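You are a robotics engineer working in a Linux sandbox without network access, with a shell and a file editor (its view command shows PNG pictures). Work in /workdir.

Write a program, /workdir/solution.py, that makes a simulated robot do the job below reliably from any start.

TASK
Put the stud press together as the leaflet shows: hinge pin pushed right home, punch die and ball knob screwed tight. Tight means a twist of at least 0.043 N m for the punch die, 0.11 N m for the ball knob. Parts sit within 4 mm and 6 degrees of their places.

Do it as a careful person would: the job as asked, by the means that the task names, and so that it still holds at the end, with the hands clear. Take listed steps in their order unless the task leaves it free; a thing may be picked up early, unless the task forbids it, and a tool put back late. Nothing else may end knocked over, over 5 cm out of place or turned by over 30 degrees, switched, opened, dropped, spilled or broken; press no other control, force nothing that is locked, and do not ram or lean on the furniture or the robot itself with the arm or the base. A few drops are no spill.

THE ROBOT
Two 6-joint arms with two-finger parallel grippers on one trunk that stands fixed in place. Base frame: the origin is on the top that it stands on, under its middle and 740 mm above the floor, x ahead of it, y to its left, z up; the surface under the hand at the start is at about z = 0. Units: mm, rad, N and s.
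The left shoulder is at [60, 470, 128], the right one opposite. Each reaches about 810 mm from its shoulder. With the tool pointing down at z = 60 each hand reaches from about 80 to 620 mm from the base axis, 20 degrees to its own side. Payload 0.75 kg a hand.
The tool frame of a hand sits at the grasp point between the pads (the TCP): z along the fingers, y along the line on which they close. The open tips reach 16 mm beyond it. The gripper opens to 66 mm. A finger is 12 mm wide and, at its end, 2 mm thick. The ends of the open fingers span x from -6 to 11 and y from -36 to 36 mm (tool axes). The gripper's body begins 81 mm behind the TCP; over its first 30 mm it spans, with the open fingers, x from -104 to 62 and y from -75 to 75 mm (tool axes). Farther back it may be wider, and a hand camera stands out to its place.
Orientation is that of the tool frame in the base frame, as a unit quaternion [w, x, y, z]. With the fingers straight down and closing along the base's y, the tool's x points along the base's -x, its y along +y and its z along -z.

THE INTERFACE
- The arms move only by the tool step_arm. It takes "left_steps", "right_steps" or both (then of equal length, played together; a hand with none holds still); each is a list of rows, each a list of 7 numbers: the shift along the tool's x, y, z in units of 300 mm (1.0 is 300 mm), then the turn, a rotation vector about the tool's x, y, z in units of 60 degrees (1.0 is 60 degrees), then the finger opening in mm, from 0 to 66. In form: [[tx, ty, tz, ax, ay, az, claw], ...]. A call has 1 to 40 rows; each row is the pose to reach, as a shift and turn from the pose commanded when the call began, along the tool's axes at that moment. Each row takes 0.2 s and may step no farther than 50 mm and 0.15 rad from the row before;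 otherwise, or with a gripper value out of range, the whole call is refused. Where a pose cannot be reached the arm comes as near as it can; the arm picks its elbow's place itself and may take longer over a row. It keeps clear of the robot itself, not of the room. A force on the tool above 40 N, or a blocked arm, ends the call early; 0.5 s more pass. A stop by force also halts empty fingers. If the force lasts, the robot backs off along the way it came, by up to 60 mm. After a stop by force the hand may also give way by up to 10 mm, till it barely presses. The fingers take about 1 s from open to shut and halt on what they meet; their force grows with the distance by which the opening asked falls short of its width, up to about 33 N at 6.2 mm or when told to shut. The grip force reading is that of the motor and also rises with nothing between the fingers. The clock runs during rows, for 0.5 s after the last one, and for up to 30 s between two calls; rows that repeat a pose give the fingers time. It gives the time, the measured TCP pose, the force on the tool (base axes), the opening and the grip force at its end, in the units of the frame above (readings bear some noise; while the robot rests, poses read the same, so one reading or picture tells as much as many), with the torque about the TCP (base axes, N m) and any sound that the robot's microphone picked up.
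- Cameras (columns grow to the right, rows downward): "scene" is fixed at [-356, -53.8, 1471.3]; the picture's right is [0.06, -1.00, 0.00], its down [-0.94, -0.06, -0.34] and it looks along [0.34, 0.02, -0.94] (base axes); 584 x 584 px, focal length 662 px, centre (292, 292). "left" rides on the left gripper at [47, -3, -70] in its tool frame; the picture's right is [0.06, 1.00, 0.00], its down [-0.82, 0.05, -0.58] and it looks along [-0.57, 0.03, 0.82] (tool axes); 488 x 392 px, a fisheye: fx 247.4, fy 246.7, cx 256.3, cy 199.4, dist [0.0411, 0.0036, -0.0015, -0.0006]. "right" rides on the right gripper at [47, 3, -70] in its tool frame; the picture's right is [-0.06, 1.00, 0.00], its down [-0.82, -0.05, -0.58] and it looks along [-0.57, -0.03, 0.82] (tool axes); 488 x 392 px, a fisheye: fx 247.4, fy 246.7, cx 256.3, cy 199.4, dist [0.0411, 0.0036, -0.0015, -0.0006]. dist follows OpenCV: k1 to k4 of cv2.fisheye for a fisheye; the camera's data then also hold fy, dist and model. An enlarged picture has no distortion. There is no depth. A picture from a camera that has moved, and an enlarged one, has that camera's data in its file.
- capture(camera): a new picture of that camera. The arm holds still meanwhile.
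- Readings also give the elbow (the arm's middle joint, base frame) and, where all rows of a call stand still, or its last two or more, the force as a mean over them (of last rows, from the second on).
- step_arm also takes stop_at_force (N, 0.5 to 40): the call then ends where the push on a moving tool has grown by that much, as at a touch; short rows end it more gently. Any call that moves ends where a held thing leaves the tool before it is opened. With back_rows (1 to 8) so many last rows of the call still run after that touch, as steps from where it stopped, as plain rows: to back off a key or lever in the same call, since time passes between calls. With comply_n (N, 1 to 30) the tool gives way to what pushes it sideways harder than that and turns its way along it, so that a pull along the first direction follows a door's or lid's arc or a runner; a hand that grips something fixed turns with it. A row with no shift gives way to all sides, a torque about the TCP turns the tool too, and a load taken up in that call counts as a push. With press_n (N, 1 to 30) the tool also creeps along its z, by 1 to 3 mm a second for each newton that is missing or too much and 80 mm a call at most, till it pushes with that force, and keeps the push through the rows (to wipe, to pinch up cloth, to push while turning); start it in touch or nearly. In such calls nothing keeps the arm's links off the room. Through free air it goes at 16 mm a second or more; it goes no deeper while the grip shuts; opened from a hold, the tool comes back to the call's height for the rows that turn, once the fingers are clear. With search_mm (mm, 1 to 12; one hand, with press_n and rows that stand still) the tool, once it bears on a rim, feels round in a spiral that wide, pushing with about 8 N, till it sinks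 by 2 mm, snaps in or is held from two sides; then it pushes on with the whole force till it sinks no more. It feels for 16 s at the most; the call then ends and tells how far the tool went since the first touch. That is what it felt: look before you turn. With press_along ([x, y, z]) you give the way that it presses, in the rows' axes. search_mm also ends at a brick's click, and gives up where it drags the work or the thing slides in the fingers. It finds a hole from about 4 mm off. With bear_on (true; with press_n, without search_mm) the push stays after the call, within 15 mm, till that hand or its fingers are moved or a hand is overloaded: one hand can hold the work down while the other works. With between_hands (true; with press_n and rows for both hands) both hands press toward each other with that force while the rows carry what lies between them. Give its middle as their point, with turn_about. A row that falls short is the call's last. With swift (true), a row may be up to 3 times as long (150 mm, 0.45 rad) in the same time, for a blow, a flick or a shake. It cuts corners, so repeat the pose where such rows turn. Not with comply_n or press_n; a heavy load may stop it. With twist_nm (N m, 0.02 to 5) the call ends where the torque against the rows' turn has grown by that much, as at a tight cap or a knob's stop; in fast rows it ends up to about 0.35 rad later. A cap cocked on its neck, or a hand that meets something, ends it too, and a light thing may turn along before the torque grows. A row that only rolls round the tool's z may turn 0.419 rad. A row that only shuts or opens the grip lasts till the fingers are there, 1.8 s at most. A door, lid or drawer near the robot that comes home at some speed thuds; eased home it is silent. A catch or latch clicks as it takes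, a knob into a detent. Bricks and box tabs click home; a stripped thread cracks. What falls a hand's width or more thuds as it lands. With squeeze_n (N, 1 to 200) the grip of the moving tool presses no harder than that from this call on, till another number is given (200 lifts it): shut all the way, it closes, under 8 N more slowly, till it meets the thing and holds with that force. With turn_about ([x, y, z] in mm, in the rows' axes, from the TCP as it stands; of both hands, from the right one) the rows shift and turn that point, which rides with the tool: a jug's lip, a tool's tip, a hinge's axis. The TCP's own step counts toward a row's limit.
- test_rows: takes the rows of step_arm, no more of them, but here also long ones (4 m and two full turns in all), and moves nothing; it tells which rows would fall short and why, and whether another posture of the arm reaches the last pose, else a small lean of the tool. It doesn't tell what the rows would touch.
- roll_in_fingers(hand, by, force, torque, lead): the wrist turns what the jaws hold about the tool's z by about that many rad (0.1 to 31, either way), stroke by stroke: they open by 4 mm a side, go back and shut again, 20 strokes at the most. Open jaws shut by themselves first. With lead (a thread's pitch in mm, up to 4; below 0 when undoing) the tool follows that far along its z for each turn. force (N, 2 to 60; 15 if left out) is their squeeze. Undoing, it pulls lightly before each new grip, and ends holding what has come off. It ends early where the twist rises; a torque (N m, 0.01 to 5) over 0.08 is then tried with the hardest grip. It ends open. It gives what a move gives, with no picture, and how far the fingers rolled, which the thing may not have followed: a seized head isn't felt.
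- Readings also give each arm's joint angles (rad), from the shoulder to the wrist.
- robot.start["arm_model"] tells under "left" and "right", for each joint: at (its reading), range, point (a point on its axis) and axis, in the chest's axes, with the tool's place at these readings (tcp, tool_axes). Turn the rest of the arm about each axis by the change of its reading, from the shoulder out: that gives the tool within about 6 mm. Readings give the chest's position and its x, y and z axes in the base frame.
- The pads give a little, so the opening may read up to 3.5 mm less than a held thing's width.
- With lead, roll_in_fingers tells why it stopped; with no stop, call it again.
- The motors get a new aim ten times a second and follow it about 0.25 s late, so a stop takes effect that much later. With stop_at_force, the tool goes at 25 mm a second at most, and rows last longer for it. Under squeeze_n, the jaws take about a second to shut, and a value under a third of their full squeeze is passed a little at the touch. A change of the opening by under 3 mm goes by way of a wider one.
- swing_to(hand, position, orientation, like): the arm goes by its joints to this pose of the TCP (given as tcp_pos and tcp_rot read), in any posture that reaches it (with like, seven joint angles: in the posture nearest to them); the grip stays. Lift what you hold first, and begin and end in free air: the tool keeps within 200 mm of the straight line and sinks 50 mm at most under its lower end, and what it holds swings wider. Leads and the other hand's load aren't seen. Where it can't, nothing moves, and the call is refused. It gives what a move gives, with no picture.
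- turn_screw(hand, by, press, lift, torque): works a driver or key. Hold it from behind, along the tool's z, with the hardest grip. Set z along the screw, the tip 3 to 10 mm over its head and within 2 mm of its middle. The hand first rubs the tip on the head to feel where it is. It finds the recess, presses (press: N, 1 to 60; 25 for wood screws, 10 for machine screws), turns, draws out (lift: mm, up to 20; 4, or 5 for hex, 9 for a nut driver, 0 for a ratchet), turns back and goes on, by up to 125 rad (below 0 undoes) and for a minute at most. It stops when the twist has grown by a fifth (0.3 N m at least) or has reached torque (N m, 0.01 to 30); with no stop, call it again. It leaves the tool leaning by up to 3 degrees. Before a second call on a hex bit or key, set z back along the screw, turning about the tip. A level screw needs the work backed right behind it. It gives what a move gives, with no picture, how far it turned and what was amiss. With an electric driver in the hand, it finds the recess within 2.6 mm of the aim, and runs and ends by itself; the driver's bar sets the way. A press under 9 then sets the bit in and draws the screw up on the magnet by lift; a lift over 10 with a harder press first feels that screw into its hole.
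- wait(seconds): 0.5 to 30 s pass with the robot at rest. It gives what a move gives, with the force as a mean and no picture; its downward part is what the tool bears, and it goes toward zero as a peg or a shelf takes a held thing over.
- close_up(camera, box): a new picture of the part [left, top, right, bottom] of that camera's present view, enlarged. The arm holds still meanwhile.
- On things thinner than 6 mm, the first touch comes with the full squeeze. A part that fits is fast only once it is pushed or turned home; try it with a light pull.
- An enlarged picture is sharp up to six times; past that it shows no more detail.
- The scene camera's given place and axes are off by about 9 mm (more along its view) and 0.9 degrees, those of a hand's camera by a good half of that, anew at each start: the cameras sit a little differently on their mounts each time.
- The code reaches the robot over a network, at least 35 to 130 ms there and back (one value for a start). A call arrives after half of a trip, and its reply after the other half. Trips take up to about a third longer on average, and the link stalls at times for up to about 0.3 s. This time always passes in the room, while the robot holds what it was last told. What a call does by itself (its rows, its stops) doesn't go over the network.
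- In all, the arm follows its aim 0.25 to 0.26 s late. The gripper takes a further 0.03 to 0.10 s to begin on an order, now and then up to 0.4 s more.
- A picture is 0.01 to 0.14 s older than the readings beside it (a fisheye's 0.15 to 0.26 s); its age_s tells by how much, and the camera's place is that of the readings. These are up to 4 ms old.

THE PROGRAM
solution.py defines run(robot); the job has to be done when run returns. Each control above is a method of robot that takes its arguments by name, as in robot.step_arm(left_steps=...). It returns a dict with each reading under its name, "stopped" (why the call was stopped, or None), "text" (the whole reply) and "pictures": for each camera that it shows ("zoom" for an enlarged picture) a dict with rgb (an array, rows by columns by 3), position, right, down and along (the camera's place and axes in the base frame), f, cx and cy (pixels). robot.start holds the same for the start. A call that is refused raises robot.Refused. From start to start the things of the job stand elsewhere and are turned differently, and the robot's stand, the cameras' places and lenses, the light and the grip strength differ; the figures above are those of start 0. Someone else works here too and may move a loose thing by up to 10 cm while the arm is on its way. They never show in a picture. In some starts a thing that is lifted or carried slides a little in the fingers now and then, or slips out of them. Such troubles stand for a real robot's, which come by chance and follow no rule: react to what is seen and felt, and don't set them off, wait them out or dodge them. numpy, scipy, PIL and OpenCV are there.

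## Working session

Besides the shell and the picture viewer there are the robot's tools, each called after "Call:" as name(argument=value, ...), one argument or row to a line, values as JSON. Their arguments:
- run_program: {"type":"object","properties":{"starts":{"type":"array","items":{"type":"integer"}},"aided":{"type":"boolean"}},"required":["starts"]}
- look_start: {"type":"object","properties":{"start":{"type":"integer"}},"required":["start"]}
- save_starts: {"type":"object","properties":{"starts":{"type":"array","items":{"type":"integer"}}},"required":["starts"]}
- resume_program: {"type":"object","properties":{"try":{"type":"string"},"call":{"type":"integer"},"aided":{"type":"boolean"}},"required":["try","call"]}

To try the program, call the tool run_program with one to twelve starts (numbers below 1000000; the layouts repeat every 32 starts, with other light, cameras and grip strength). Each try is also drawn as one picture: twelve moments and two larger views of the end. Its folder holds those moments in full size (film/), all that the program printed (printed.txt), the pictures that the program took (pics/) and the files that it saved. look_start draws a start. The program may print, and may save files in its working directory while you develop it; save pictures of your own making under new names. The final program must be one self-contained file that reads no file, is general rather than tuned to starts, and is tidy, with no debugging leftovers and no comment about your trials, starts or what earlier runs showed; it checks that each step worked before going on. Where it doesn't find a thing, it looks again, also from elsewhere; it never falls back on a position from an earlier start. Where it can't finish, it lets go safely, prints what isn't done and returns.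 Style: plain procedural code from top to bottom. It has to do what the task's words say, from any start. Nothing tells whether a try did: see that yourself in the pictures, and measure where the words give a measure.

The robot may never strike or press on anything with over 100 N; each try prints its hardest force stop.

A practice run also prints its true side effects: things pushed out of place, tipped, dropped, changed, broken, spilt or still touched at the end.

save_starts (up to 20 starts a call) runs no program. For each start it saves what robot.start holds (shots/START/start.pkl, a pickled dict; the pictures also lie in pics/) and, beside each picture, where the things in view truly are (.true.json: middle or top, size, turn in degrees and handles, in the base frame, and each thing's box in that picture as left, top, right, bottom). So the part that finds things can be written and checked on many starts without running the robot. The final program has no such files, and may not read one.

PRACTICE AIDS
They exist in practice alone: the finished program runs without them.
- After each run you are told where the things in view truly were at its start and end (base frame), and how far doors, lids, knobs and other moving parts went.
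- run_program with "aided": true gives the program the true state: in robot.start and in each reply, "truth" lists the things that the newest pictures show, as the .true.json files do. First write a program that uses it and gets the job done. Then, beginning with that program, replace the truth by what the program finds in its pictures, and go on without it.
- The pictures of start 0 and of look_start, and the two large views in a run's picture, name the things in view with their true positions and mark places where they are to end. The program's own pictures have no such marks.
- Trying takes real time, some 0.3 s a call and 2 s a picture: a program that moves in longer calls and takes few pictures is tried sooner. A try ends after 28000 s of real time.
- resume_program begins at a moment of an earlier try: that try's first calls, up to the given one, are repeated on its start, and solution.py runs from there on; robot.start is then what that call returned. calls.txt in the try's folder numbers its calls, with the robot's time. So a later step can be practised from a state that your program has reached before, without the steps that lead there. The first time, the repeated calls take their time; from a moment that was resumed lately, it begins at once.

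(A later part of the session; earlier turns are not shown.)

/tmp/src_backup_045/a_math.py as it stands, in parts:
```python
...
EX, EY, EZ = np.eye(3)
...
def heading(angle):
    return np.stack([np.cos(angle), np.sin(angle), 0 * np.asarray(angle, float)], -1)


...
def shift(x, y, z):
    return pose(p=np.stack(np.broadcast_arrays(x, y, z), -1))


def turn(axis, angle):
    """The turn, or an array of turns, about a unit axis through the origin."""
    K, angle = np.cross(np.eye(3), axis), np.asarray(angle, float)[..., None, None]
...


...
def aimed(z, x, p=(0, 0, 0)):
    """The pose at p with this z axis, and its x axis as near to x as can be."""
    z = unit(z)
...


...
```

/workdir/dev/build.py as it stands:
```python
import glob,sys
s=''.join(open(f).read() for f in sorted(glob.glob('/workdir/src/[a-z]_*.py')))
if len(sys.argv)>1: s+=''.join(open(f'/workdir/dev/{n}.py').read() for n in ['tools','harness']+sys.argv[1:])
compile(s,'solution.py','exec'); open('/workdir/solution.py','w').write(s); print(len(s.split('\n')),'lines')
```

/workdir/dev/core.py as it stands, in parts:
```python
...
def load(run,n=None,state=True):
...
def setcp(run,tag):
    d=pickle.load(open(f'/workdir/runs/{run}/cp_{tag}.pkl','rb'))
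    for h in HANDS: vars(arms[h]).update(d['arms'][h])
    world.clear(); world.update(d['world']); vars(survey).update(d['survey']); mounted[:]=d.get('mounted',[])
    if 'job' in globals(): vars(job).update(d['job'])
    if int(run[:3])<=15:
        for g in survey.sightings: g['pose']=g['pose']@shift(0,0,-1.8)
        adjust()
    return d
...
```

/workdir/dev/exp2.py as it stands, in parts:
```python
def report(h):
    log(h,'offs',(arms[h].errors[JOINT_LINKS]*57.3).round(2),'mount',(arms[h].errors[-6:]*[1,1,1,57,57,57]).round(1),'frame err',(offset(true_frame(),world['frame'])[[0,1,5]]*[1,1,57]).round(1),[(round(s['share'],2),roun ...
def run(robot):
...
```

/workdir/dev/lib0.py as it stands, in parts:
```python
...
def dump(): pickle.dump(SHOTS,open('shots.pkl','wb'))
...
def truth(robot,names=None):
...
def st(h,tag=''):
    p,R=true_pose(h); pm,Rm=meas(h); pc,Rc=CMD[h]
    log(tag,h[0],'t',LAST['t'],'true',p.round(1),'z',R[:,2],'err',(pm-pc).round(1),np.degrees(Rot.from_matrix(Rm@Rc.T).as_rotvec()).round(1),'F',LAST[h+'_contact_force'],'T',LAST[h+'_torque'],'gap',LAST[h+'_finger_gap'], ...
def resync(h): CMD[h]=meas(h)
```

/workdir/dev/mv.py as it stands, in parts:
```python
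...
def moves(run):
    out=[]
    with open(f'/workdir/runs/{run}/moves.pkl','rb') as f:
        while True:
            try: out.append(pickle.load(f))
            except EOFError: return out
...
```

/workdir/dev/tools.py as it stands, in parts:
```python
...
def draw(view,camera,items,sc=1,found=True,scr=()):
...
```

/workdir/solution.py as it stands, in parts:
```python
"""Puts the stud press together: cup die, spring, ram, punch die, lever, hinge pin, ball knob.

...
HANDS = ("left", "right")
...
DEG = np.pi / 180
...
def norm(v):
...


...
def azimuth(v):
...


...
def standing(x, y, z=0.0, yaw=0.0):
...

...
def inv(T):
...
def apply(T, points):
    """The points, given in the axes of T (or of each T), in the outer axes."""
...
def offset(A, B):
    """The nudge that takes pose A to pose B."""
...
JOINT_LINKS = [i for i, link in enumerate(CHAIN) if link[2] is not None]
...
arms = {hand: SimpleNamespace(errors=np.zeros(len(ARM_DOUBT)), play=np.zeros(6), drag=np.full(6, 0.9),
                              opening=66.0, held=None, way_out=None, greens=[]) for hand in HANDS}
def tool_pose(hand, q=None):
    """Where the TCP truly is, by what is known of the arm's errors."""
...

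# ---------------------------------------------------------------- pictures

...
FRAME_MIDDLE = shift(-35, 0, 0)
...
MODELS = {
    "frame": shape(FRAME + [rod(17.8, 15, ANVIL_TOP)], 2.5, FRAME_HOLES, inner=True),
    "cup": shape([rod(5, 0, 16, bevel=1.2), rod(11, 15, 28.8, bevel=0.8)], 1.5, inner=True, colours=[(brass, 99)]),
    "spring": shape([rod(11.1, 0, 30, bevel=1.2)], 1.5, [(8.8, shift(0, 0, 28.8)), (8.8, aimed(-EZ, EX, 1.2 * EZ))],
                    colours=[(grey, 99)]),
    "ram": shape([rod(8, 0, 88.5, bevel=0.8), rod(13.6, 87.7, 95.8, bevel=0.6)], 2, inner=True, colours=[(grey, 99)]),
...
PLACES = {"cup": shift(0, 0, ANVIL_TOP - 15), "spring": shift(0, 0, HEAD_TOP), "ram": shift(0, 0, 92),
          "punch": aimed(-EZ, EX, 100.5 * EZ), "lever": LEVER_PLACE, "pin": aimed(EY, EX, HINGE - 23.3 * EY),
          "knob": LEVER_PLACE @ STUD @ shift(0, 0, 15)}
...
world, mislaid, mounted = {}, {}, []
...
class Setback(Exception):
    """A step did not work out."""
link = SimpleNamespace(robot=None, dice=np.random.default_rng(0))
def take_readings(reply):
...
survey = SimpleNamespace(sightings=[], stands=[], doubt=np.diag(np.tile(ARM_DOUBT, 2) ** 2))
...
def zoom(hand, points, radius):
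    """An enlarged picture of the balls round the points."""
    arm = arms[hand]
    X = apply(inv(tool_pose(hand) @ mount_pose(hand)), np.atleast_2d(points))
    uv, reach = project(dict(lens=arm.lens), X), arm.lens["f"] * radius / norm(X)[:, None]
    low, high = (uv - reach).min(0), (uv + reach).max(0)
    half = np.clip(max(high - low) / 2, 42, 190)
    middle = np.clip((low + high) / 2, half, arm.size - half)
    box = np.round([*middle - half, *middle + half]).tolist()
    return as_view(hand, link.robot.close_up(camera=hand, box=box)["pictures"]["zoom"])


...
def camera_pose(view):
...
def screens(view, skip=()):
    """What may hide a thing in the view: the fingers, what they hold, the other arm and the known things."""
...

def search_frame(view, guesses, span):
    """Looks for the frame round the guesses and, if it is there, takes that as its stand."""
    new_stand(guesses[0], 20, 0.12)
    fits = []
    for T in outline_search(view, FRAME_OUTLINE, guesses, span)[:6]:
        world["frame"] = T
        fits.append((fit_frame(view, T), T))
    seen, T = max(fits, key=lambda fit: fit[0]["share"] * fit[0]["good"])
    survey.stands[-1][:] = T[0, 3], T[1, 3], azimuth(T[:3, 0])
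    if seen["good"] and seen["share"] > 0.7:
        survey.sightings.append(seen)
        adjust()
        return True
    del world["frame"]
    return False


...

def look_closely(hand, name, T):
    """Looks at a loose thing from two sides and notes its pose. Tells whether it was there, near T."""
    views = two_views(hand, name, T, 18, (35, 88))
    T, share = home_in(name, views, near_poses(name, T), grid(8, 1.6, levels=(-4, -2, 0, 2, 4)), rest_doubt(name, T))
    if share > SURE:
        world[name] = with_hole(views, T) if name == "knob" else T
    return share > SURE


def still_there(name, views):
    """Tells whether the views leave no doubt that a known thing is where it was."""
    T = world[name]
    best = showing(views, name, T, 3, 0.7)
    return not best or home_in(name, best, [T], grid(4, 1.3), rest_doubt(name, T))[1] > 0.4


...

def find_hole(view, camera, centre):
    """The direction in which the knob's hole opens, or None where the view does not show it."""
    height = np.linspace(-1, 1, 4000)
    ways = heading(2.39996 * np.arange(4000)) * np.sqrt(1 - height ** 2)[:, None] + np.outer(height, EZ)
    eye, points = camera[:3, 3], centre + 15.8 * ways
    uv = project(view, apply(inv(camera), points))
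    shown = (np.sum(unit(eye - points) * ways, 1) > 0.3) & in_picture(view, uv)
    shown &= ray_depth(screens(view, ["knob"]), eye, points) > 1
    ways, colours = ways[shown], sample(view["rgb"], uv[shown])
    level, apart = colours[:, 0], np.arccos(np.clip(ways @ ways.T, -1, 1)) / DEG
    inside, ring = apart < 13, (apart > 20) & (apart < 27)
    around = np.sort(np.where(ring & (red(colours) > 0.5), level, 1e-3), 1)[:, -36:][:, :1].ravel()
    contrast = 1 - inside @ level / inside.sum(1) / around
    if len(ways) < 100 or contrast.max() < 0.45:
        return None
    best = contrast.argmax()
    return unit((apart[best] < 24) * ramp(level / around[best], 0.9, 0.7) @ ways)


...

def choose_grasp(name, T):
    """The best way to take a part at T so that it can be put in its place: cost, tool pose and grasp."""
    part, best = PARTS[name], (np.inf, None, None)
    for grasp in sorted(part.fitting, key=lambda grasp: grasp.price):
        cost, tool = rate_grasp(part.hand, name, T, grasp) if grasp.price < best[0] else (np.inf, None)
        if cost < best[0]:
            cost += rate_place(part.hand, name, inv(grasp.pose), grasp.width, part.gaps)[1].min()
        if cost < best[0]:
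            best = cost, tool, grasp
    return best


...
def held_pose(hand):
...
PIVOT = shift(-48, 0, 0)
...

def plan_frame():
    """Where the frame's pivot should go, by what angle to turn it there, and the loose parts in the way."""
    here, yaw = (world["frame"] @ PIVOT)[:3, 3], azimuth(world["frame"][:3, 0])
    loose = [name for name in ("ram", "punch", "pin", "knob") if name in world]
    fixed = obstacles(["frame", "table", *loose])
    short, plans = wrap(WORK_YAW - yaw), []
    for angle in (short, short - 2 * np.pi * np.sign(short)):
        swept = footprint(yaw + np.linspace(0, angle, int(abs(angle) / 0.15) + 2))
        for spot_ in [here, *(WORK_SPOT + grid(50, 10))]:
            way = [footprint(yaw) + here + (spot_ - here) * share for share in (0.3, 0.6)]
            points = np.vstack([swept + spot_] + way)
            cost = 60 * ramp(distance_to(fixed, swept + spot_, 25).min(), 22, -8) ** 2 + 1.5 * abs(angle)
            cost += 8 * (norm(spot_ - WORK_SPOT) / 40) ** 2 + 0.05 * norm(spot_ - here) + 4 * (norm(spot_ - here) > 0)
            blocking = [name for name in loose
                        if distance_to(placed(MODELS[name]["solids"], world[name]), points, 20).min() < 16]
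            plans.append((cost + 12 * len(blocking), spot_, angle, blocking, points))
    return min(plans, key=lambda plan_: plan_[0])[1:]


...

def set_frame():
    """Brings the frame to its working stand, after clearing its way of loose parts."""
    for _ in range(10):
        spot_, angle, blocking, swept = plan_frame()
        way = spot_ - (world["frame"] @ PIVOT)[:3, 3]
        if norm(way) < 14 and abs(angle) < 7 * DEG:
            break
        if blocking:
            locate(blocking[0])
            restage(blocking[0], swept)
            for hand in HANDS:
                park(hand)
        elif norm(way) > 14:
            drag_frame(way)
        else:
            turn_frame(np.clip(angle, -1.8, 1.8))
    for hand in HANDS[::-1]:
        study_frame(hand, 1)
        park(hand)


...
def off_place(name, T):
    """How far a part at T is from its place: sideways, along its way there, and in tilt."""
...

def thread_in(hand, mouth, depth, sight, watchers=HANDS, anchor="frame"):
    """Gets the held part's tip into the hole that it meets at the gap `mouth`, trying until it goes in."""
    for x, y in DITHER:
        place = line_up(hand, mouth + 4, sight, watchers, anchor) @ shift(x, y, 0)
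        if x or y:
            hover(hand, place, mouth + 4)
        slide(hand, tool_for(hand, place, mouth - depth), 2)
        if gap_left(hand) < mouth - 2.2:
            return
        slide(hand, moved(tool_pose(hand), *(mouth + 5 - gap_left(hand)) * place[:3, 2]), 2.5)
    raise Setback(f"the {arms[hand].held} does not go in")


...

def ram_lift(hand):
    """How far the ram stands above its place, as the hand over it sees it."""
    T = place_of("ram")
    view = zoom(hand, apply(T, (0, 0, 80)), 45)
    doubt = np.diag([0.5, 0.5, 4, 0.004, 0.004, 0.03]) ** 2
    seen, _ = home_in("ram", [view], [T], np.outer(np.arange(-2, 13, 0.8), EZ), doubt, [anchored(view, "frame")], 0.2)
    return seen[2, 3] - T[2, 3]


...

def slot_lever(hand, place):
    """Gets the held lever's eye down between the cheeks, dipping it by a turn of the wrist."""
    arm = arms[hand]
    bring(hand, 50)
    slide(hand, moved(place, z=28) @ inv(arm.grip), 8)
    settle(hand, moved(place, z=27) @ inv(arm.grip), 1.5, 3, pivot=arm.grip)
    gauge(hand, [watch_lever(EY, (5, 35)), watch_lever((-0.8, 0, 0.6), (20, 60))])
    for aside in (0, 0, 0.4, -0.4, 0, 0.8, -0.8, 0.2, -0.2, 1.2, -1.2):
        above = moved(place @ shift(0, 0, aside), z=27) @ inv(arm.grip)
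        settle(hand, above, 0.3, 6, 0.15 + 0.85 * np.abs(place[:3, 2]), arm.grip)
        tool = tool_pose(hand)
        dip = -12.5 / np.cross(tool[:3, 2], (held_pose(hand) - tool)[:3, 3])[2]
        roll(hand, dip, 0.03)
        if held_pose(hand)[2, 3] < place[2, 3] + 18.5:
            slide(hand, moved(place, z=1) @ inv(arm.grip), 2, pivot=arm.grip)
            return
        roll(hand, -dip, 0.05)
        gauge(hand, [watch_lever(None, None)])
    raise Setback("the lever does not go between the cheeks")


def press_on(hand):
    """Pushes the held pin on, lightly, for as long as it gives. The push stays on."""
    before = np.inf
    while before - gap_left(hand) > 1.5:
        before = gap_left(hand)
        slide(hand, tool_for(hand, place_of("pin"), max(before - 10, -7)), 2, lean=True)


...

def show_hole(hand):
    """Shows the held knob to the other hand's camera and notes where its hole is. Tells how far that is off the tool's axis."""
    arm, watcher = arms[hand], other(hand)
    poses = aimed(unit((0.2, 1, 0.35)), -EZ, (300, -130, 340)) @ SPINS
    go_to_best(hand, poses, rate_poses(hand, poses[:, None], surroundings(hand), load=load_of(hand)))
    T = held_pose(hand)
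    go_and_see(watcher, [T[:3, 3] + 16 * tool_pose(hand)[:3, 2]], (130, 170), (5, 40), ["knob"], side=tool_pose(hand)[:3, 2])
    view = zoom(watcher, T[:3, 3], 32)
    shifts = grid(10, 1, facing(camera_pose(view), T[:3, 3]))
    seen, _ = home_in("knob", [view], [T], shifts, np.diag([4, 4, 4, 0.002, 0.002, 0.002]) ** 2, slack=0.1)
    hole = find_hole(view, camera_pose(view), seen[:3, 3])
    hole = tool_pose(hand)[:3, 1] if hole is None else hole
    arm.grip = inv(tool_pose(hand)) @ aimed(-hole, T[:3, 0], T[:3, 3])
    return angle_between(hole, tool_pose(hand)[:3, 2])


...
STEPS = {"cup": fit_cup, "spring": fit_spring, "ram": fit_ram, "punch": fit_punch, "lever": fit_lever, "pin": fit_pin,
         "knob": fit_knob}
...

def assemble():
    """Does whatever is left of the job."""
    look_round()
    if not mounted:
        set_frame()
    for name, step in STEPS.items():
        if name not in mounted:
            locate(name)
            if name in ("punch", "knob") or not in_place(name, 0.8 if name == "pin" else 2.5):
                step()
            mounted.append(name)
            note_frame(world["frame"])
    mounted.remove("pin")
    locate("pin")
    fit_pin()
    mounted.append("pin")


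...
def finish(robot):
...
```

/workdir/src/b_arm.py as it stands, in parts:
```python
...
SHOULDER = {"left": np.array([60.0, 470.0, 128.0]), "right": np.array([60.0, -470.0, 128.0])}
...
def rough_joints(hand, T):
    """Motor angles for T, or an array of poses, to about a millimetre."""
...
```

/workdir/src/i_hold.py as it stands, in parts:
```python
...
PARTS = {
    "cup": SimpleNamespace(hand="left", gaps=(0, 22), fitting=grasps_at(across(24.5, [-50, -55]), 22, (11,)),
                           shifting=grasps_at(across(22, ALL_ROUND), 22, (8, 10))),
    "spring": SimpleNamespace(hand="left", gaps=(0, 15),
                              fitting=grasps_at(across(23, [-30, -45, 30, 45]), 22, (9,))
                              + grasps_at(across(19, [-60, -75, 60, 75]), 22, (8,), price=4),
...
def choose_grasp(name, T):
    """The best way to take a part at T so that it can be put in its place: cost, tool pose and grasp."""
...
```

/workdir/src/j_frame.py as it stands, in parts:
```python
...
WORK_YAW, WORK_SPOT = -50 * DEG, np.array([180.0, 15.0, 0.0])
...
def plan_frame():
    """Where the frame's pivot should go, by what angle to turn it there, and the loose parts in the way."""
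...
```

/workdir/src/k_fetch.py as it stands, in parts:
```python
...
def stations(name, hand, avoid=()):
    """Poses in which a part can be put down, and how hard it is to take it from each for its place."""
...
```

```bash
cd /workdir; mkdir -p dev/old; mv dev/exp[0-9]*.py dev/t[0-9].py dev/fit?.py dev/fr*.py dev/dimfit.py dev/rect0.py dev/vis0.py dev/leaf.py dev/reach.py dev/sag.py dev/old/ ; cp dev/harness.py dev/old/harness_old.py
cat > dev/harness.py <<'EOF'

import sys,traceback
DEV=SimpleNamespace(n=0,t=0,truth={},last=None,t0=time.time(),depth=0,cps=0)
def fm(x):
    if isinstance(x,(float,np.floating)): return round(float(x),2)
    if isinstance(x,np.ndarray): return x.round(1).tolist() if x.size<8 else 'at'+str(x[:3,3].round(1).tolist()) if x.shape==(4,4) else f'<{x.shape}>'
    if isinstance(x,(list,tuple)): return [fm(y) for y in x] if len(x)<9 else '<list>'
    if isinstance(x,dict): return '<d>'
    if isinstance(x,SimpleNamespace): return '<g>'
    if isinstance(x,np.bool_): return bool(x)
    return x
def log(*a):
    with open('log.txt','a') as f: print(f'[{DEV.n} {DEV.t:.0f}s]'+' '*DEV.depth,*[fm(x) for x in a],file=f)
NAMES={'stud press frame':'frame','cup die':'cup','return spring':'spring','press lever':'lever','hinge pin':'pin','punch die':'punch','ball knob':'knob','stud press leaflet':'leaflet'}
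def _note(r):
    for t in r.get('truth') or []: DEV.truth[NAMES.get(t['name'],t['name'])]=t
    if 't' in r: DEV.t=r['t']
    DEV.last=r
def extra(r): return [l for l in r['text'].split('\n') if l and not l.startswith(('left_','right_','chest','t:','left joints','right joints'))]
class Proxy:
    def __init__(s,r): s.r=r; s.start=r.start; s.Refused=r.Refused; _note(r.start)
    def __getattr__(s,k):
        def f(**kw):
            DEV.n+=1
            try: r=getattr(s.r,k)(**kw)
            except s.Refused as e: log('REFUSED',k,e,chain()); raise
            _note(r)
            if 'left_tcp_pos' in r:
                with open('moves.pkl','ab') as f: pickle.dump((DEV.n,k,kw,{a:b for a,b in r.items() if a not in('pictures','truth','text')}),f)
            if k not in('capture','close_up') and (extra(r) or r.get('stopped')): log('   >',k,str({a:b for a,b in kw.items() if 'steps' not in a}),r.get('stopped'),str([x for x in extra(r) if not r.get('stopped') or r['stopped'][:30] not in x]))
            return r
        return f
def chain(): return '>'.join(f.name for f in traceback.extract_stack() if f.name in globals() and f.name not in('run','finish','assemble','chain','g'))
def _sb(s,m): Exception.__init__(s,m); log('!!! SETBACK',m,chain())
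Setback.__init__=_sb
_as_view=as_view
def as_view(hand,picture):
    v=_as_view(hand,picture); v['n']=DEV.n
    os.makedirs('views',exist_ok=True)
    pickle.dump(dict(v,rgb=picture['rgb'],truth=dict(DEV.truth),world=dict(world),arms={h:dict(vars(a)) for h,a in arms.items()}),open(f'views/{DEV.n:04d}.pkl','wb'))
    return v
def checkpoint(tag,**more):
    pickle.dump(dict(n=DEV.n,arms={h:vars(a) for h,a in arms.items()},world=world,survey=vars(survey),truth=DEV.truth,more=more,mounted=list(mounted),mislaid=mislaid),open(f'cp_{tag}.pkl','wb')); log('CHECKPOINT',tag,'call',DEV.n,'real',round(time.time()-DEV.t0),'cpu',round(time.process_time()))
def restore(path):
    d=pickle.load(open(path,'rb')); DEV.n=d['n']; DEV.truth=d['truth']
    for h in HANDS: vars(arms[h]).update(d['arms'][h])
    world.clear(); world.update(d['world']); vars(survey).update(d['survey']); mounted[:]=d.get('mounted',[]); mislaid.update(d.get('mislaid',{}))
    return d['more']
def st(h,tag='',ref=None):
    a=arms[h]; T=tool_pose(h); F=world['frame']
    log(tag,h[0],'tcp(frame)',apply(inv(F),T[:3,3]).round(1),'lag',(offset(T,tool_pose(h,a.goal))*[1,1,1,57,57,57]).round(1),'F',(a.force@F[:3,:3]).round(1),'T',(a.torque@F[:3,:3]).round(2),'gap',a.gap,a.squeeze)
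def true_frame():
    t=DEV.truth['frame']; return standing(*t['centre'][:2],0,(t['yaw']-90)*DEG)@inv(FRAME_MIDDLE)
def start(robot,cp=None):
    link.robot=Proxy(robot)
    if 'left_tcp_pos' in robot.start: take_readings(robot.start)
    S=pickle.load(open(os.path.dirname(cp)+'/lens.pkl','rb')) if cp else {h:{k:v for k,v in robot.start['pictures'][h].items() if k!='rgb'} for h in HANDS}
    DEV.lens=S; pickle.dump(S,open('lens.pkl','wb'))
    if cp:
        m=restore(cp)
        if "left_tcp_pos" in robot.start: take_readings(robot.start)
        return m
    for h in HANDS: as_view(h,robot.start['pictures'][h])
def report(h):
    log(h,'offs',(arms[h].errors[JOINT_LINKS]*57.3).round(2),'mount',(arms[h].errors[-6:]*[1,1,1,57,57,57]).round(1),'frame err',(offset(true_frame(),world['frame'])[[0,1,5]]*[1,1,57]).round(1) if 'frame' in DEV.truth else '',str([(round(float(s['share']),2),round(float(s['misfit']),1)) for s in survey.sightings if s['hand']==h]))
def tr(n):
    if n not in DEV.truth or 'frame' not in DEV.truth: return ''
    t=DEV.truth[n]; return f"TRUE {t['centre']} in frame {apply(inv(true_frame()),t['centre']).round(1).tolist()} yaw {t['yaw']} tilt {t['tilt']}"
def rel(*names):
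    link.robot.capture(camera='scene')
    for n in names: log('   ',n,tr(n))
def held(h):
    a=arms[h]
    if not a.held: return ''
    o=off_place(a.held,held_pose(h)); return f"{a.held} aside {o[0]:.1f} gap {o[1]:.1f} tilt {o[2]/DEG:.1f} lag {(offset(tool_pose(h),tool_pose(h,a.goal))[:3]@world['frame'][:3,:3]).round(1)} fingers {a.gap}"
def traced(name,after=lambda r,*a,**k: r,enter=False):
    f=globals()[name]
    def g(*a,**k):
        if enter: log('>>',name,*[x for x in a if not isinstance(x,(np.ndarray,SimpleNamespace)) or getattr(x,'size',99)<4]); DEV.depth+=1
        try: r=f(*a,**k)
        finally: DEV.depth-=enter
        if after: log(name,after(r,*a,**k))
        return r
    globals()[name]=g
    for k_,v in STEPS.items():
        if v is f: STEPS[k_]=g
def where(n):
    if n not in world: return None
    o=off_place(n,world[n]) if n in PLACES else (99,0,0)
    return (apply(world[n],MODELS[n]['middle']),'z',world[n][:3,2].round(2).tolist(),f'aside {o[0]:.1f} gap {o[1]:.1f} tilt {o[2]/DEG:.1f}' if o[0]<25 else '',tr(n))
traced('spot',lambda r,n,*a,**k:str((n,[(round(float(x[1]),2),round(float(x[2]),2),apply(x[3],MODELS[n]['middle']).round().tolist()) for x in r[:2]])))
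traced('look_closely',lambda r,h,n,*a:(n,r,where(n)))
traced('inspect',lambda r,n,*a:(n,r,where(n)))
traced('still_there',lambda r,n,*a:(n,r))
traced('search_frame',lambda r,*a:(r,round(float(survey.sightings[-1]['share']),2) if r else '',(world['frame']@PIVOT)[:2,3] if r else '',azimuth(world['frame'][:3,0])/DEG if r else ''))
traced('choose_grasp',lambda r,n,T:(n,r[0],(r[2].price,r[2].opening,'tool z',r[1][:3,2]) if r[2] else ''))
traced('plan_frame',lambda r:(r[0],r[1]/DEG,r[2]))
traced('take',lambda r,h,*a:(arms[h].gap,arms[h].squeeze),True)
traced('gauge',lambda r,h,*a,**k:held(h))
traced('hover',lambda r,h,*a,**k:held(h))
traced('feed',lambda r,h,*a,**k:held(h))
traced('press_on',lambda r,h,*a,**k:held(h))
traced('thread_in',lambda r,h,*a,**k:held(h),True)
traced('slot_lever',lambda r,h,*a,**k:held(h),True)
traced('roll',lambda r,h,a,*b,**k:(h,a,'q5',arms[h].q[5],'T',float(arms[h].torque@tool_pose(h)[:3,2]),'gap',arms[h].gap,arms[h].squeeze,'tcp',apply(inv(world['frame']),tool_pose(h)[:3,3])))
traced('ram_lift'); traced('show_hole',lambda r,h:r/DEG); traced('circle',lambda r,h,t,a,rad:(h,rad))
traced('find_hole',lambda r,*a:None if r is None else r.round(2).tolist())
for _n in 'seek set_frame drag_frame turn_frame restage put_down locate screw_home clear_hands let_go bring fit_cup fit_spring fit_ram fit_punch fit_lever fit_pin fit_knob'.split(): traced(_n,None,True)
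def checkpointed(name,tag):
    f=globals()[name]
    def g(*a,**k):
        r=f(*a,**k); DEV.cps+=1; checkpoint(tag(*a)); return r
    globals()[name]=g
_look_round=look_round
def look_round():
    first='leaflet' not in world; _look_round()
    if first: report('left'); report('right'); checkpoint('seen')
checkpointed('set_frame',lambda:'frame')
_note_frame=note_frame
def note_frame(T):
    _note_frame(T)
    if sys._getframe(1).f_code.co_name=='assemble': checkpoint(mounted[-1])
_home_in=home_in
def home_in(name,views,guesses,shifts,doubt,cameras=None,slack=1.0):
    T,sh=_home_in(name,views,guesses,shifts,doubt,cameras,slack)
    if len(views)<=2:
        log('     fit',name,[v['n'] for v in views],round(float(sh),2),'moved',(offset(guesses[0],T)*[1,1,1,57,57,57]).round(1))
        os.makedirs('fits',exist_ok=True)
        for v,c in zip(views,cameras or [camera_pose(v) for v in views]): cv2.imwrite(f'fits/{v["n"]:04d}_{name}.jpg',draw(v,c,[(MODELS[name],T)],1,scr=screens(v,[name])))
    return T,sh
_settle=settle
def settle(hand,target,within=0.8,tries=6,weights=(1,1,1),pivot=np.eye(4)):
    n=DEV.n; m0=offset(tool_pose(hand)@pivot,target@pivot); r=_settle(hand,target,within,tries,weights,pivot); m=offset(tool_pose(hand)@pivot,target@pivot)
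    with open('settle.txt','a') as f: print(n,hand[0],within,tries,DEV.n-n,r,round(norm(m0[:3]*weights),1),round(norm(m[:3]*weights),1),arms[hand].drag.round(2),file=f)
    return r
def whole(robot,cp=None):
    start(robot,cp)
    try: finish(robot)
    except Exception: log(traceback.format_exc()); print(traceback.format_exc()[-300:])
    log('END',mounted,'real',round(time.time()-DEV.t0),'cpu',round(time.process_time())); rel(*PLACES)
EOF
cat > dev/all.py <<'EOF'
def run(robot): whole(robot)
EOF
cat > dev/names.py <<'EOF'
import symtable,builtins,re,ast
s=open('/workdir/solution.py').read(); t=symtable.symtable(s,'s','exec'); top={x.get_name() for x in t.get_symbols() if x.is_assigned() or x.is_imported() or x.is_namespace()}
def walk(t):
    for x in t.get_symbols():
        if x.is_global() and x.is_referenced() and x.get_name() not in top and not hasattr(builtins,x.get_name()): print('undefined',x.get_name(),t.get_name())
        if t.get_type()=='function' and x.is_local() and not x.is_parameter() and not x.is_referenced() and x.get_name()!='_' and not any(x.get_name() in [y.get_name() for y in c.get_symbols()] for c in t.get_children()): print('unused local',x.get_name(),t.get_name())
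    for c in t.get_children(): walk(c)
walk(t)
for n in sorted(top):
    if len(re.findall(r'\b'+n+r'\b',s))<2: print('unused',n)
print('long lines',[i+1 for i,l in enumerate(s.split('\n')) if len(l)>130])
EOF
python3 dev/build.py; python3 dev/names.py; python3 dev/build.py all; df -h /workdir /tmp | cat; du -sh runs
```

```text
2425 lines
unused local R shape
unused local one shape
unused local other shape
unused local along find_edges
unused local tip hand_limbs
unused local root hand_limbs
unused local marks paced
unused local doubt find_leaflet
unused local lookup plan_search
unused local middle near_poses
unused local tilts near_poses
unused local level near_poses
unused local solids go_and_see
unused local cameras inspect
unused local doubt inspect
unused local usual stations
unused local T restage
unused local tools fit_pin
long lines [613]
2595 lines
Filesystem      Size  Used Avail Use% Mounted on
/dev/vda        252G  3.2G   79G   4% /
/dev/vda        252G  3.2G   79G   4% /
1.7G	runs
```

```bash
cd /workdir; cat > /tmp/t.py <<'EOF'
exec(open('/workdir/dev/core.py').read())
for run in ['016_start1','016_start3','016_start12','016_start14']:
    setcp(run,'seen'); world['punch']=world['punch']@shift(0,0,30)@turn(EY,np.pi)
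    for h in HANDS: arms[h].q=rough_joints(h,aimed(-EZ, -heading(-0.5 * np.sign(SHOULDER[h][1])), (270, 360 * np.sign(SHOULDER[h][1]), 300)))
    t=time.time(); p=plan_frame(); print(run,p[:3],round(time.time()-t,1))
    note_frame(standing(*p[0][:2],0,WORK_YAW)@inv(PIVOT))
    for n in PARTS:
        t=time.time(); c=choose_grasp(n,world[n]); print('  ',n,world[n][:3,3].round(),round(c[0],1),(round(c[2].price,1),c[2].opening,c[1][:3,2]) if c[2] else '',round(time.time()-t,1))
        if c[0]>42:
            t=time.time(); P,pr=stations(n,PARTS[n].hand); print('      stations',len(P),np.sort(pr)[:5],P[np.argmin(pr)][:3,3],P[np.argmin(pr)][:3,2],round(time.time()-t,1))
        mounted.append(n); note_frame(world['frame'])
EOF
python3 /tmp/t.py
```

```text
016_start1 (array([180.,  15.,   0.]), np.float64(2.2342951130187467), ['pin']) 0.4
   cup [183. 286.  31.] 23.0 (0.0, 36, array([ 0.59,  0.49, -0.64])) 0.0
   spring [189. 216.  47.] 0.9 (0.0, 36, array([-0.19,  0.46, -0.87])) 0.1
   ram [ 41. 262.  -0.] 0.9 (0.0, 44, array([ 0.01,  0.5 , -0.87])) 0.1
   punch [106. 302.  36.] inf  0.0
      stations 37 [-2.69 34.07 34.16 34.16 34.24] [210.85 -21.77 218.7 ] [ 0. -0. -1.] 0.9
   lever [ 283. -191.   24.] 1.1 (0.0, 36, array([-0., -0., -1.])) 0.0
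   pin [219.  48.   3.] inf  0.3
      stations 32 [38.23 38.32 38.41 38.43 38.5 ] [418.76 395.     5.49] [-1.    0.    0.05] 0.7
   knob [ -17. -104.   15.] 14.4 (0.0, 50, array([ 0.,  0., -1.])) 0.0
016_start3 (array([180.,  25.,   0.]), np.float64(2.3256401402935847), ['pin']) 0.4
   cup [144. 261.  31.] 23.4 (0.0, 36, array([-0.75, -0.14, -0.64])) 0.0
   spring [140. 190.  46.] 0.7 (0.0, 36, array([-0.31,  0.39, -0.87])) 0.1
   ram [ 89. 139.   2.] 0.7 (0.0, 44, array([-0.26, -0.43, -0.87])) 0.1
   punch [ 97. 191.  36.] inf  0.0
      stations 37 [-2.71 34.06 34.11 34.12 34.17] [210.85 -11.77 218.7 ] [ 0. -0. -1.] 0.9
   lever [ 282. -165.   24.] 1.3 (0.0, 36, array([-0., -0., -1.])) 0.0
   pin [230.  75.   3.] 25.0 (10.0, 28.7, array([-0.09, -0.06, -0.99])) 0.3
   knob [ -16. -259.   15.] 12.1 (0.0, 50, array([-0., -0., -1.])) 0.0
016_start12 (array([180.,  25.,   0.]), np.float64(-0.8224043397311327), []) 0.4
   cup [161. 269.  31.] 22.8 (0.0, 36, array([ 0.67,  0.36, -0.64])) 0.0
   spring [158. 199.  47.] 0.6 (0.0, 36, array([-0.24,  0.43, -0.87])) 0.1
   ram [  4. 271.  -1.] 0.9 (0.0, 44, array([-0.5 ,  0.06, -0.87])) 0.1
   punch [  8. 183.  30.] inf  0.0
      stations 37 [-2.68 34.07 34.12 34.16 34.26] [210.85 -11.77 218.7 ] [ 0. -0. -1.] 0.9
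   lever [ 279. -165.   24.] 1.3 (0.0, 36, array([-0., -0., -1.])) 0.0
   pin [229. 166.  14.] 21.8 (3.5, 23.7, array([-0.3 ,  0.44, -0.85])) 0.3
   knob [ -17. -188.   15.] 13.2 (0.0, 50, array([ 0.,  0., -1.])) 0.0
016_start14 (array([190.,  15.,   0.]), np.float64(-0.9644368888563504), []) 0.4
   cup [150. 247.  31.] 28.1 (0.0, 36, array([ 0.62,  0.45, -0.64])) 0.0
   spring [149. 176.  46.] 0.9 (0.0, 36, array([-0.69,  0.16, -0.71])) 0.1
   ram [164. 377.   2.] 1.1 (0.0, 44, array([ 0.07,  0.49, -0.87])) 0.1
   punch [ 12. 182.  30.] inf  0.0
      stations 37 [-2.69 34.06 34.17 34.19 34.25] [220.85 -21.77 218.7 ] [ 0. -0. -1.] 0.9
   lever [ 290. -246.   24.] 1.2 (0.0, 36, array([-0., -0., -1.])) 0.0
   pin [180. 132.  20.] inf  0.3
      stations 32 [38.21 38.32 38.41 38.51 38.6 ] [418.76 395.     5.49] [-1.    0.    0.05] 0.7
   knob [ 84. -81.  15.] 13.3 (0.0, 50, array([ 0.,  0., -1.])) 0.0
```

Call:
run_program(
  starts=[12,0,3,14,5,8],
  aided=true,
)

```text
start 12: the program ran to its end; ended at 845 s after 392 calls; force stops 0; side effects: press lever is still touched; picture: runs/046_start12/film.png
truly, at the start (base frame, mm): stud press frame middle [230.0, 49.0, 105.0], turned 88.0 degrees; cup die middle [159.0, 269.0, 46.0], turned -92.0 degrees; return spring middle [156.0, 199.0, 61.0], turned -92.0 degrees; ram middle [2.0, 270.0, 48.0], turned -70.0 degrees; press lever middle [191.0, -204.0, 23.0], turned -67.0 degrees; hinge pin middle [202.0, 157.0, 16.0], turned -75.0 degrees; punch die middle [7.0, 183.0, 15.0], turned 9.0 degrees; ball knob middle [-15.0, -192.0, 16.0], turned 115.0 degrees; die tray middle [172.0, 233.0, 29.0], turned -92.0 degrees; stud press leaflet middle [460.0, 14.0, 133.0], turned -89.0 degrees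; lever tray middle [179.0, -198.0, 9.0], turned -85.0 degrees
truly, at the end (base frame, mm): stud press frame middle [188.0, 33.0, 105.0], turned 40.0 degrees; cup die middle [211.0, 7.0, 35.0], turned 74.0 degrees; return spring middle [210.0, 6.0, 165.0], turned -84.0 degrees; ram middle [211.0, 6.0, 140.0], turned 64.0 degrees; press lever middle [235.0, -24.0, 281.0], turned 41.0 degrees; hinge pin middle [195.0, 166.0, 13.0], turned 50.0 degrees; ball knob middle [-15.0, -192.0, 16.0], turned 115.0 degrees; stud press leaflet middle [460.0, 14.0, 133.0], turned -89.0 degrees; lever tray middle [179.0, -198.0, 9.0], turned -85.0 degrees; die tray middle [170.0, 234.0, 29.0], turned -92.0 degrees
Setback: the pin slipped out of the left hand
Setback: the right arm has no free way
Setback: the right arm has no free way
Setback: the right arm has no free way
Setback: the right arm has no free way
Setback: the right arm has no free way
Setback: the right arm has no free way
Setback: the right arm has no free way
Setback: the right arm has no free way
Setback: the right arm has no free way
Setback: the right arm has no free way
Setback: the right arm has no free way
Setback: the right arm has no free way
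Setback: the right arm has no free way
Setback: the right arm has no free way
Setback: the right arm has no free way
Setback: the right arm has no free way
Not done: lever, pin, knob

start 0: the program ran to its end; ended at 1120 s after 528 calls; force stops 0; side effects: press lever is still touched; press pin is still touched; picture: runs/046_start0/film.png
truly, at the start (base frame, mm): stud press frame middle [172.0, 24.0, 105.0], turned -98.0 degrees; cup die middle [100.0, 295.0, 46.0], turned -90.0 degrees; return spring middle [100.0, 225.0, 61.0], turned -90.0 degrees; ram middle [-11.0, 99.0, 48.0], turned 8.0 degrees; press lever middle [138.0, -178.0, 23.0], turned -77.0 degrees; hinge pin middle [160.0, 144.0, 7.0], turned 156.0 degrees; punch die middle [44.0, 302.0, 21.0], turned -42.0 degrees; ball knob middle [-62.0, -168.0, 15.0], turned 93.0 degrees; die tray middle [115.0, 260.0, 29.0], turned -90.0 degrees; stud press leaflet middle [403.0, 102.0, 133.0], turned -90.0 degrees
truly, at the end (base frame, mm): stud press frame middle [195.0, 33.0, 105.0], turned 40.0 degrees; cup die middle [217.0, 6.0, 35.0], turned -73.0 degrees; return spring middle [219.0, 7.0, 165.0], turned -22.0 degrees; ram middle [218.0, 6.0, 140.0], turned 94.0 degrees; press lever middle [244.0, -25.0, 281.0], turned 40.0 degrees; hinge pin middle [220.0, 82.0, 200.0], turned -51.0 degrees; punch die middle [218.0, 6.0, 85.0], turned 149.0 degrees; ball knob middle [-62.0, -168.0, 15.0], turned 93.0 degrees; stud press leaflet middle [403.0, 102.0, 133.0], turned -90.0 degrees; die tray middle [115.0, 260.0, 29.0], turned -90.0 degrees; lever tray middle [127.0, -170.0, 9.0], turned -95.0 degrees
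Setback: the thread does not come tight
Setback: the pin does not go through the lever
Setback: the left arm has no free way
Setback: the left arm has no free way
Setback: the left arm has no free way
Setback: the left arm has no free way
Setback: the left arm has no free way
Setback: the left arm has no free way
Setback: the left arm has no free way
Setback: the left arm has no free way
Setback: the left arm has no free way
Setback: the left arm has no free way
Setback: the left arm has no free way
Setback: the left arm has no free way
Setback: the left arm has no free way
Setback: the left arm has no free way
Setback: the left arm has no free way
Not done: lever, pin, knob

start 3: the program ran to its end; ended at 1027 s after 499 calls; force stops 0; side effects: press lever is still touched; picture: runs/046_start3/film.png
truly, at the start (base frame, mm): stud press frame middle [227.0, -16.0, 105.0], turned -93.0 degrees; cup die middle [144.0, 261.0, 46.0], turned -93.0 degrees; return spring middle [141.0, 191.0, 61.0], turned -93.0 degrees; ram middle [89.0, 139.0, 48.0], turned -67.0 degrees; press lever middle [190.0, -204.0, 23.0], turned -67.0 degrees; hinge pin middle [255.0, 87.0, 7.0], turned 120.0 degrees; punch die middle [98.0, 192.0, 21.0], turned 105.0 degrees; ball knob middle [-17.0, -257.0, 16.0], turned 74.0 degrees; stud press leaflet middle [451.0, -32.0, 133.0], turned -89.0 degrees; die tray middle [157.0, 225.0, 29.0], turned -93.0 degrees; lever tray middle [179.0, -198.0, 9.0], turned -85.0 degrees
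truly, at the end (base frame, mm): stud press frame middle [185.0, 8.0, 105.0], turned 40.0 degrees; cup die middle [207.0, -19.0, 35.0], turned -75.0 degrees; return spring middle [207.0, -18.0, 165.0], turned 76.0 degrees; ram middle [207.0, -19.0, 140.0], turned -122.0 degrees; press lever middle [234.0, -49.0, 281.0], turned 41.0 degrees; hinge pin middle [396.0, 395.0, 7.0], turned -88.0 degrees; punch die middle [207.0, -19.0, 85.0], turned -128.0 degrees; ball knob middle [-17.0, -257.0, 16.0], turned 74.0 degrees; stud press leaflet middle [451.0, -32.0, 133.0], turned -89.0 degrees; lever tray middle [179.0, -198.0, 9.0], turned -85.0 degrees; die tray middle [158.0, 228.0, 29.0], turned -93.0 degrees
Setback: row 9 steps farther than a row can; nothing moved
Setback: the pin does not go through the lever
Setback: the right arm has no free way
Setback: the right arm has no free way
Setback: the right arm has no free way
Setback: the right arm has no free way
Setback: the right arm has no free way
Setback: the right arm has no free way
Setback: the right arm has no free way
Setback: the right arm has no free way
Setback: the right arm has no free way
Setback: the right arm has no free way
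Setback: the right arm has no free way
Setback: the right arm has no free way
Setback: the right arm has no free way
Setback: the right arm has no free way
Setback: the right arm has no free way
Not done: lever, pin, knob

start 14: the program ran to its end; ended at 3424 s after 1012 calls; force stops 0; side effects: none; picture: runs/046_start14/film.png
truly, at the start (base frame, mm): stud press frame middle [189.0, 40.0, 105.0], turned 96.0 degrees; cup die middle [150.0, 245.0, 46.0], turned -90.0 degrees; return spring middle [150.0, 175.0, 61.0], turned -90.0 degrees; ram middle [165.0, 378.0, 48.0], turned 92.0 degrees; press lever middle [199.0, -276.0, 23.0], turned -74.0 degrees; hinge pin middle [159.0, 118.0, 11.0], turned 123.0 degrees; punch die middle [13.0, 180.0, 15.0], turned -64.0 degrees; ball knob middle [86.0, -83.0, 16.0], turned 160.0 degrees; stud press leaflet middle [458.0, 26.0, 133.0], turned -90.0 degrees; die tray middle [165.0, 210.0, 29.0], turned -90.0 degrees; lever tray middle [188.0, -269.0, 9.0], turned -91.0 degrees
truly, at the end (base frame, mm): stud press frame middle [198.0, 0.0, 105.0], turned 36.0 degrees; cup die middle [218.0, -28.0, 35.0], turned 83.0 degrees; return spring middle [217.0, -29.0, 165.0], turned -86.0 degrees; ram middle [218.0, -29.0, 140.0], turned -41.0 degrees; press lever middle [199.0, -276.0, 23.0], turned -74.0 degrees; hinge pin middle [159.0, 118.0, 11.0], turned 122.0 degrees; punch die middle [218.0, -29.0, 203.0], turned -167.0 degrees; ball knob middle [86.0, -83.0, 16.0], turned 160.0 degrees; lever tray middle [188.0, -269.0, 9.0], turned -91.0 degrees; die tray middle [163.0, 211.0, 29.0], turned -90.0 degrees; stud press leaflet middle [458.0, 26.0, 133.0], turned -90.0 degrees
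Setback: the spring sticks
Setback: not found: punch
Setback: not found: punch
Setback: not found: punch
Setback: row 19 steps farther than a row can; nothing moved
Setback: not found: punch
Setback: not found: punch
Setback: not found: punch
Setback: not found: punch
Setback: not found: punch
Setback: not found: punch
Setback: not found: punch
Setback: row 7 steps farther than a row can; nothing moved
Setback: not found: punch
Setback: not found: punch
Setback: not found: punch
Not done: punch, lever, pin, knob

start 5: the program ran to its end; ended at 2928 s after 914 calls; force stops 1, the hardest at 40 N; side effects: none; picture: runs/046_start5/film.png
truly, at the start (base frame, mm): stud press frame middle [204.0, 35.0, 105.0], turned -103.0 degrees; cup die middle [141.0, 316.0, 46.0], turned -87.0 degrees; return spring middle [145.0, 246.0, 61.0], turned -87.0 degrees; ram middle [248.0, 331.0, 54.0], turned 147.0 degrees; press lever middle [195.0, -181.0, 23.0], turned -76.0 degrees; hinge pin middle [243.0, 206.0, 14.0], turned 171.0 degrees; punch die middle [100.0, 306.0, 21.0], turned -19.0 degrees; ball knob middle [11.0, -128.0, 16.0], turned 28.0 degrees; die tray middle [158.0, 282.0, 29.0], turned -87.0 degrees; stud press leaflet middle [462.0, 78.0, 133.0], turned -88.0 degrees
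truly, at the end (base frame, mm): stud press frame middle [177.0, 38.0, 105.0], turned 40.0 degrees; cup die middle [200.0, 11.0, 35.0], turned 90.0 degrees; return spring middle [200.0, 12.0, 165.0], turned 11.0 degrees; ram middle [199.0, 11.0, 140.0], turned -42.0 degrees; press lever middle [195.0, -181.0, 23.0], turned -75.0 degrees; hinge pin middle [239.0, 207.0, 14.0], turned 171.0 degrees; punch die middle [57.0, -167.0, 13.0], turned 84.0 degrees; ball knob middle [11.0, -128.0, 16.0], turned 28.0 degrees; die tray middle [154.0, 284.0, 29.0], turned -87.0 degrees; lever tray middle [184.0, -174.0, 9.0], turned -93.0 degrees; stud press leaflet middle [462.0, 78.0, 133.0], turned -88.0 degrees
Setback: the right arm has no free way
Setback: the right arm has no free way
Setback: the right arm has no free way
Setback: row 16 steps farther than a row can; nothing moved
Setback: not found: punch
Setback: not found: punch
Setback: not found: punch
Setback: not found: punch
Setback: not found: punch
Setback: not found: punch
Setback: not found: punch
Setback: not found: punch
Setback: row 9 steps farther than a row can; nothing moved
Setback: row 4 steps farther than a row can; nothing moved
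Setback: row 14 steps farther than a row can; nothing moved
Setback: row 10 steps farther than a row can; nothing moved
Not done: punch, lever, pin, knob

start 8: the program ran to its end; ended at 1619 s after 676 calls; force stops 0; side effects: none; picture: runs/046_start8/film.png
truly, at the start (base frame, mm): stud press frame middle [215.0, 7.0, 105.0], turned -96.0 degrees; cup die middle [148.0, 245.0, 46.0], turned -89.0 degrees; return spring middle [149.0, 175.0, 61.0], turned -89.0 degrees; ram middle [128.0, 120.0, 48.0], turned -81.0 degrees; press lever middle [162.0, -271.0, 23.0], turned -59.0 degrees; hinge pin middle [186.0, 143.0, 13.0], turned 86.0 degrees; punch die middle [180.0, 405.0, 15.0], turned -123.0 degrees; ball knob middle [13.0, -102.0, 16.0], turned -113.0 degrees; die tray middle [164.0, 210.0, 29.0], turned -89.0 degrees; stud press leaflet middle [447.0, -21.0, 133.0], turned -90.0 degrees; lever tray middle [150.0, -267.0, 9.0], turned -77.0 degrees
truly, at the end (base frame, mm): stud press frame middle [184.0, 3.0, 105.0], turned 42.0 degrees; cup die middle [207.0, -24.0, 35.0], turned -93.0 degrees; return spring middle [206.0, -23.0, 165.0], turned -68.0 degrees; ram middle [207.0, -24.0, 140.0], turned -39.0 degrees; press lever middle [162.0, -271.0, 23.0], turned -59.0 degrees; hinge pin middle [185.0, 149.0, 13.0], turned 85.0 degrees; punch die middle [207.0, -24.0, 85.0], turned -56.0 degrees; ball knob middle [13.0, -102.0, 16.0], turned -113.0 degrees; die tray middle [165.0, 217.0, 29.0], turned -90.0 degrees; lever tray middle [150.0, -267.0, 9.0], turned -77.0 degrees; stud press leaflet middle [447.0, -21.0, 133.0], turned -90.0 degrees
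Setback: there is no way to take the pin
Setback: there is no way to take the pin
Setback: there is no way to take the pin
Setback: there is no way to take the pin
Setback: there is no way to take the pin
Setback: there is no way to take the pin
Setback: there is no way to take the pin
Setback: there is no way to take the pin
Setback: the left arm has no free way
Setback: there is no way to take the pin
Setback: there is no way to take the pin
Setback: there is no way to take the pin
Setback: there is no way to take the pin
Setback: there is no way to take the pin
Setback: there is no way to take the pin
Setback: there is no way to take the pin
Not done: lever, pin, knob
```

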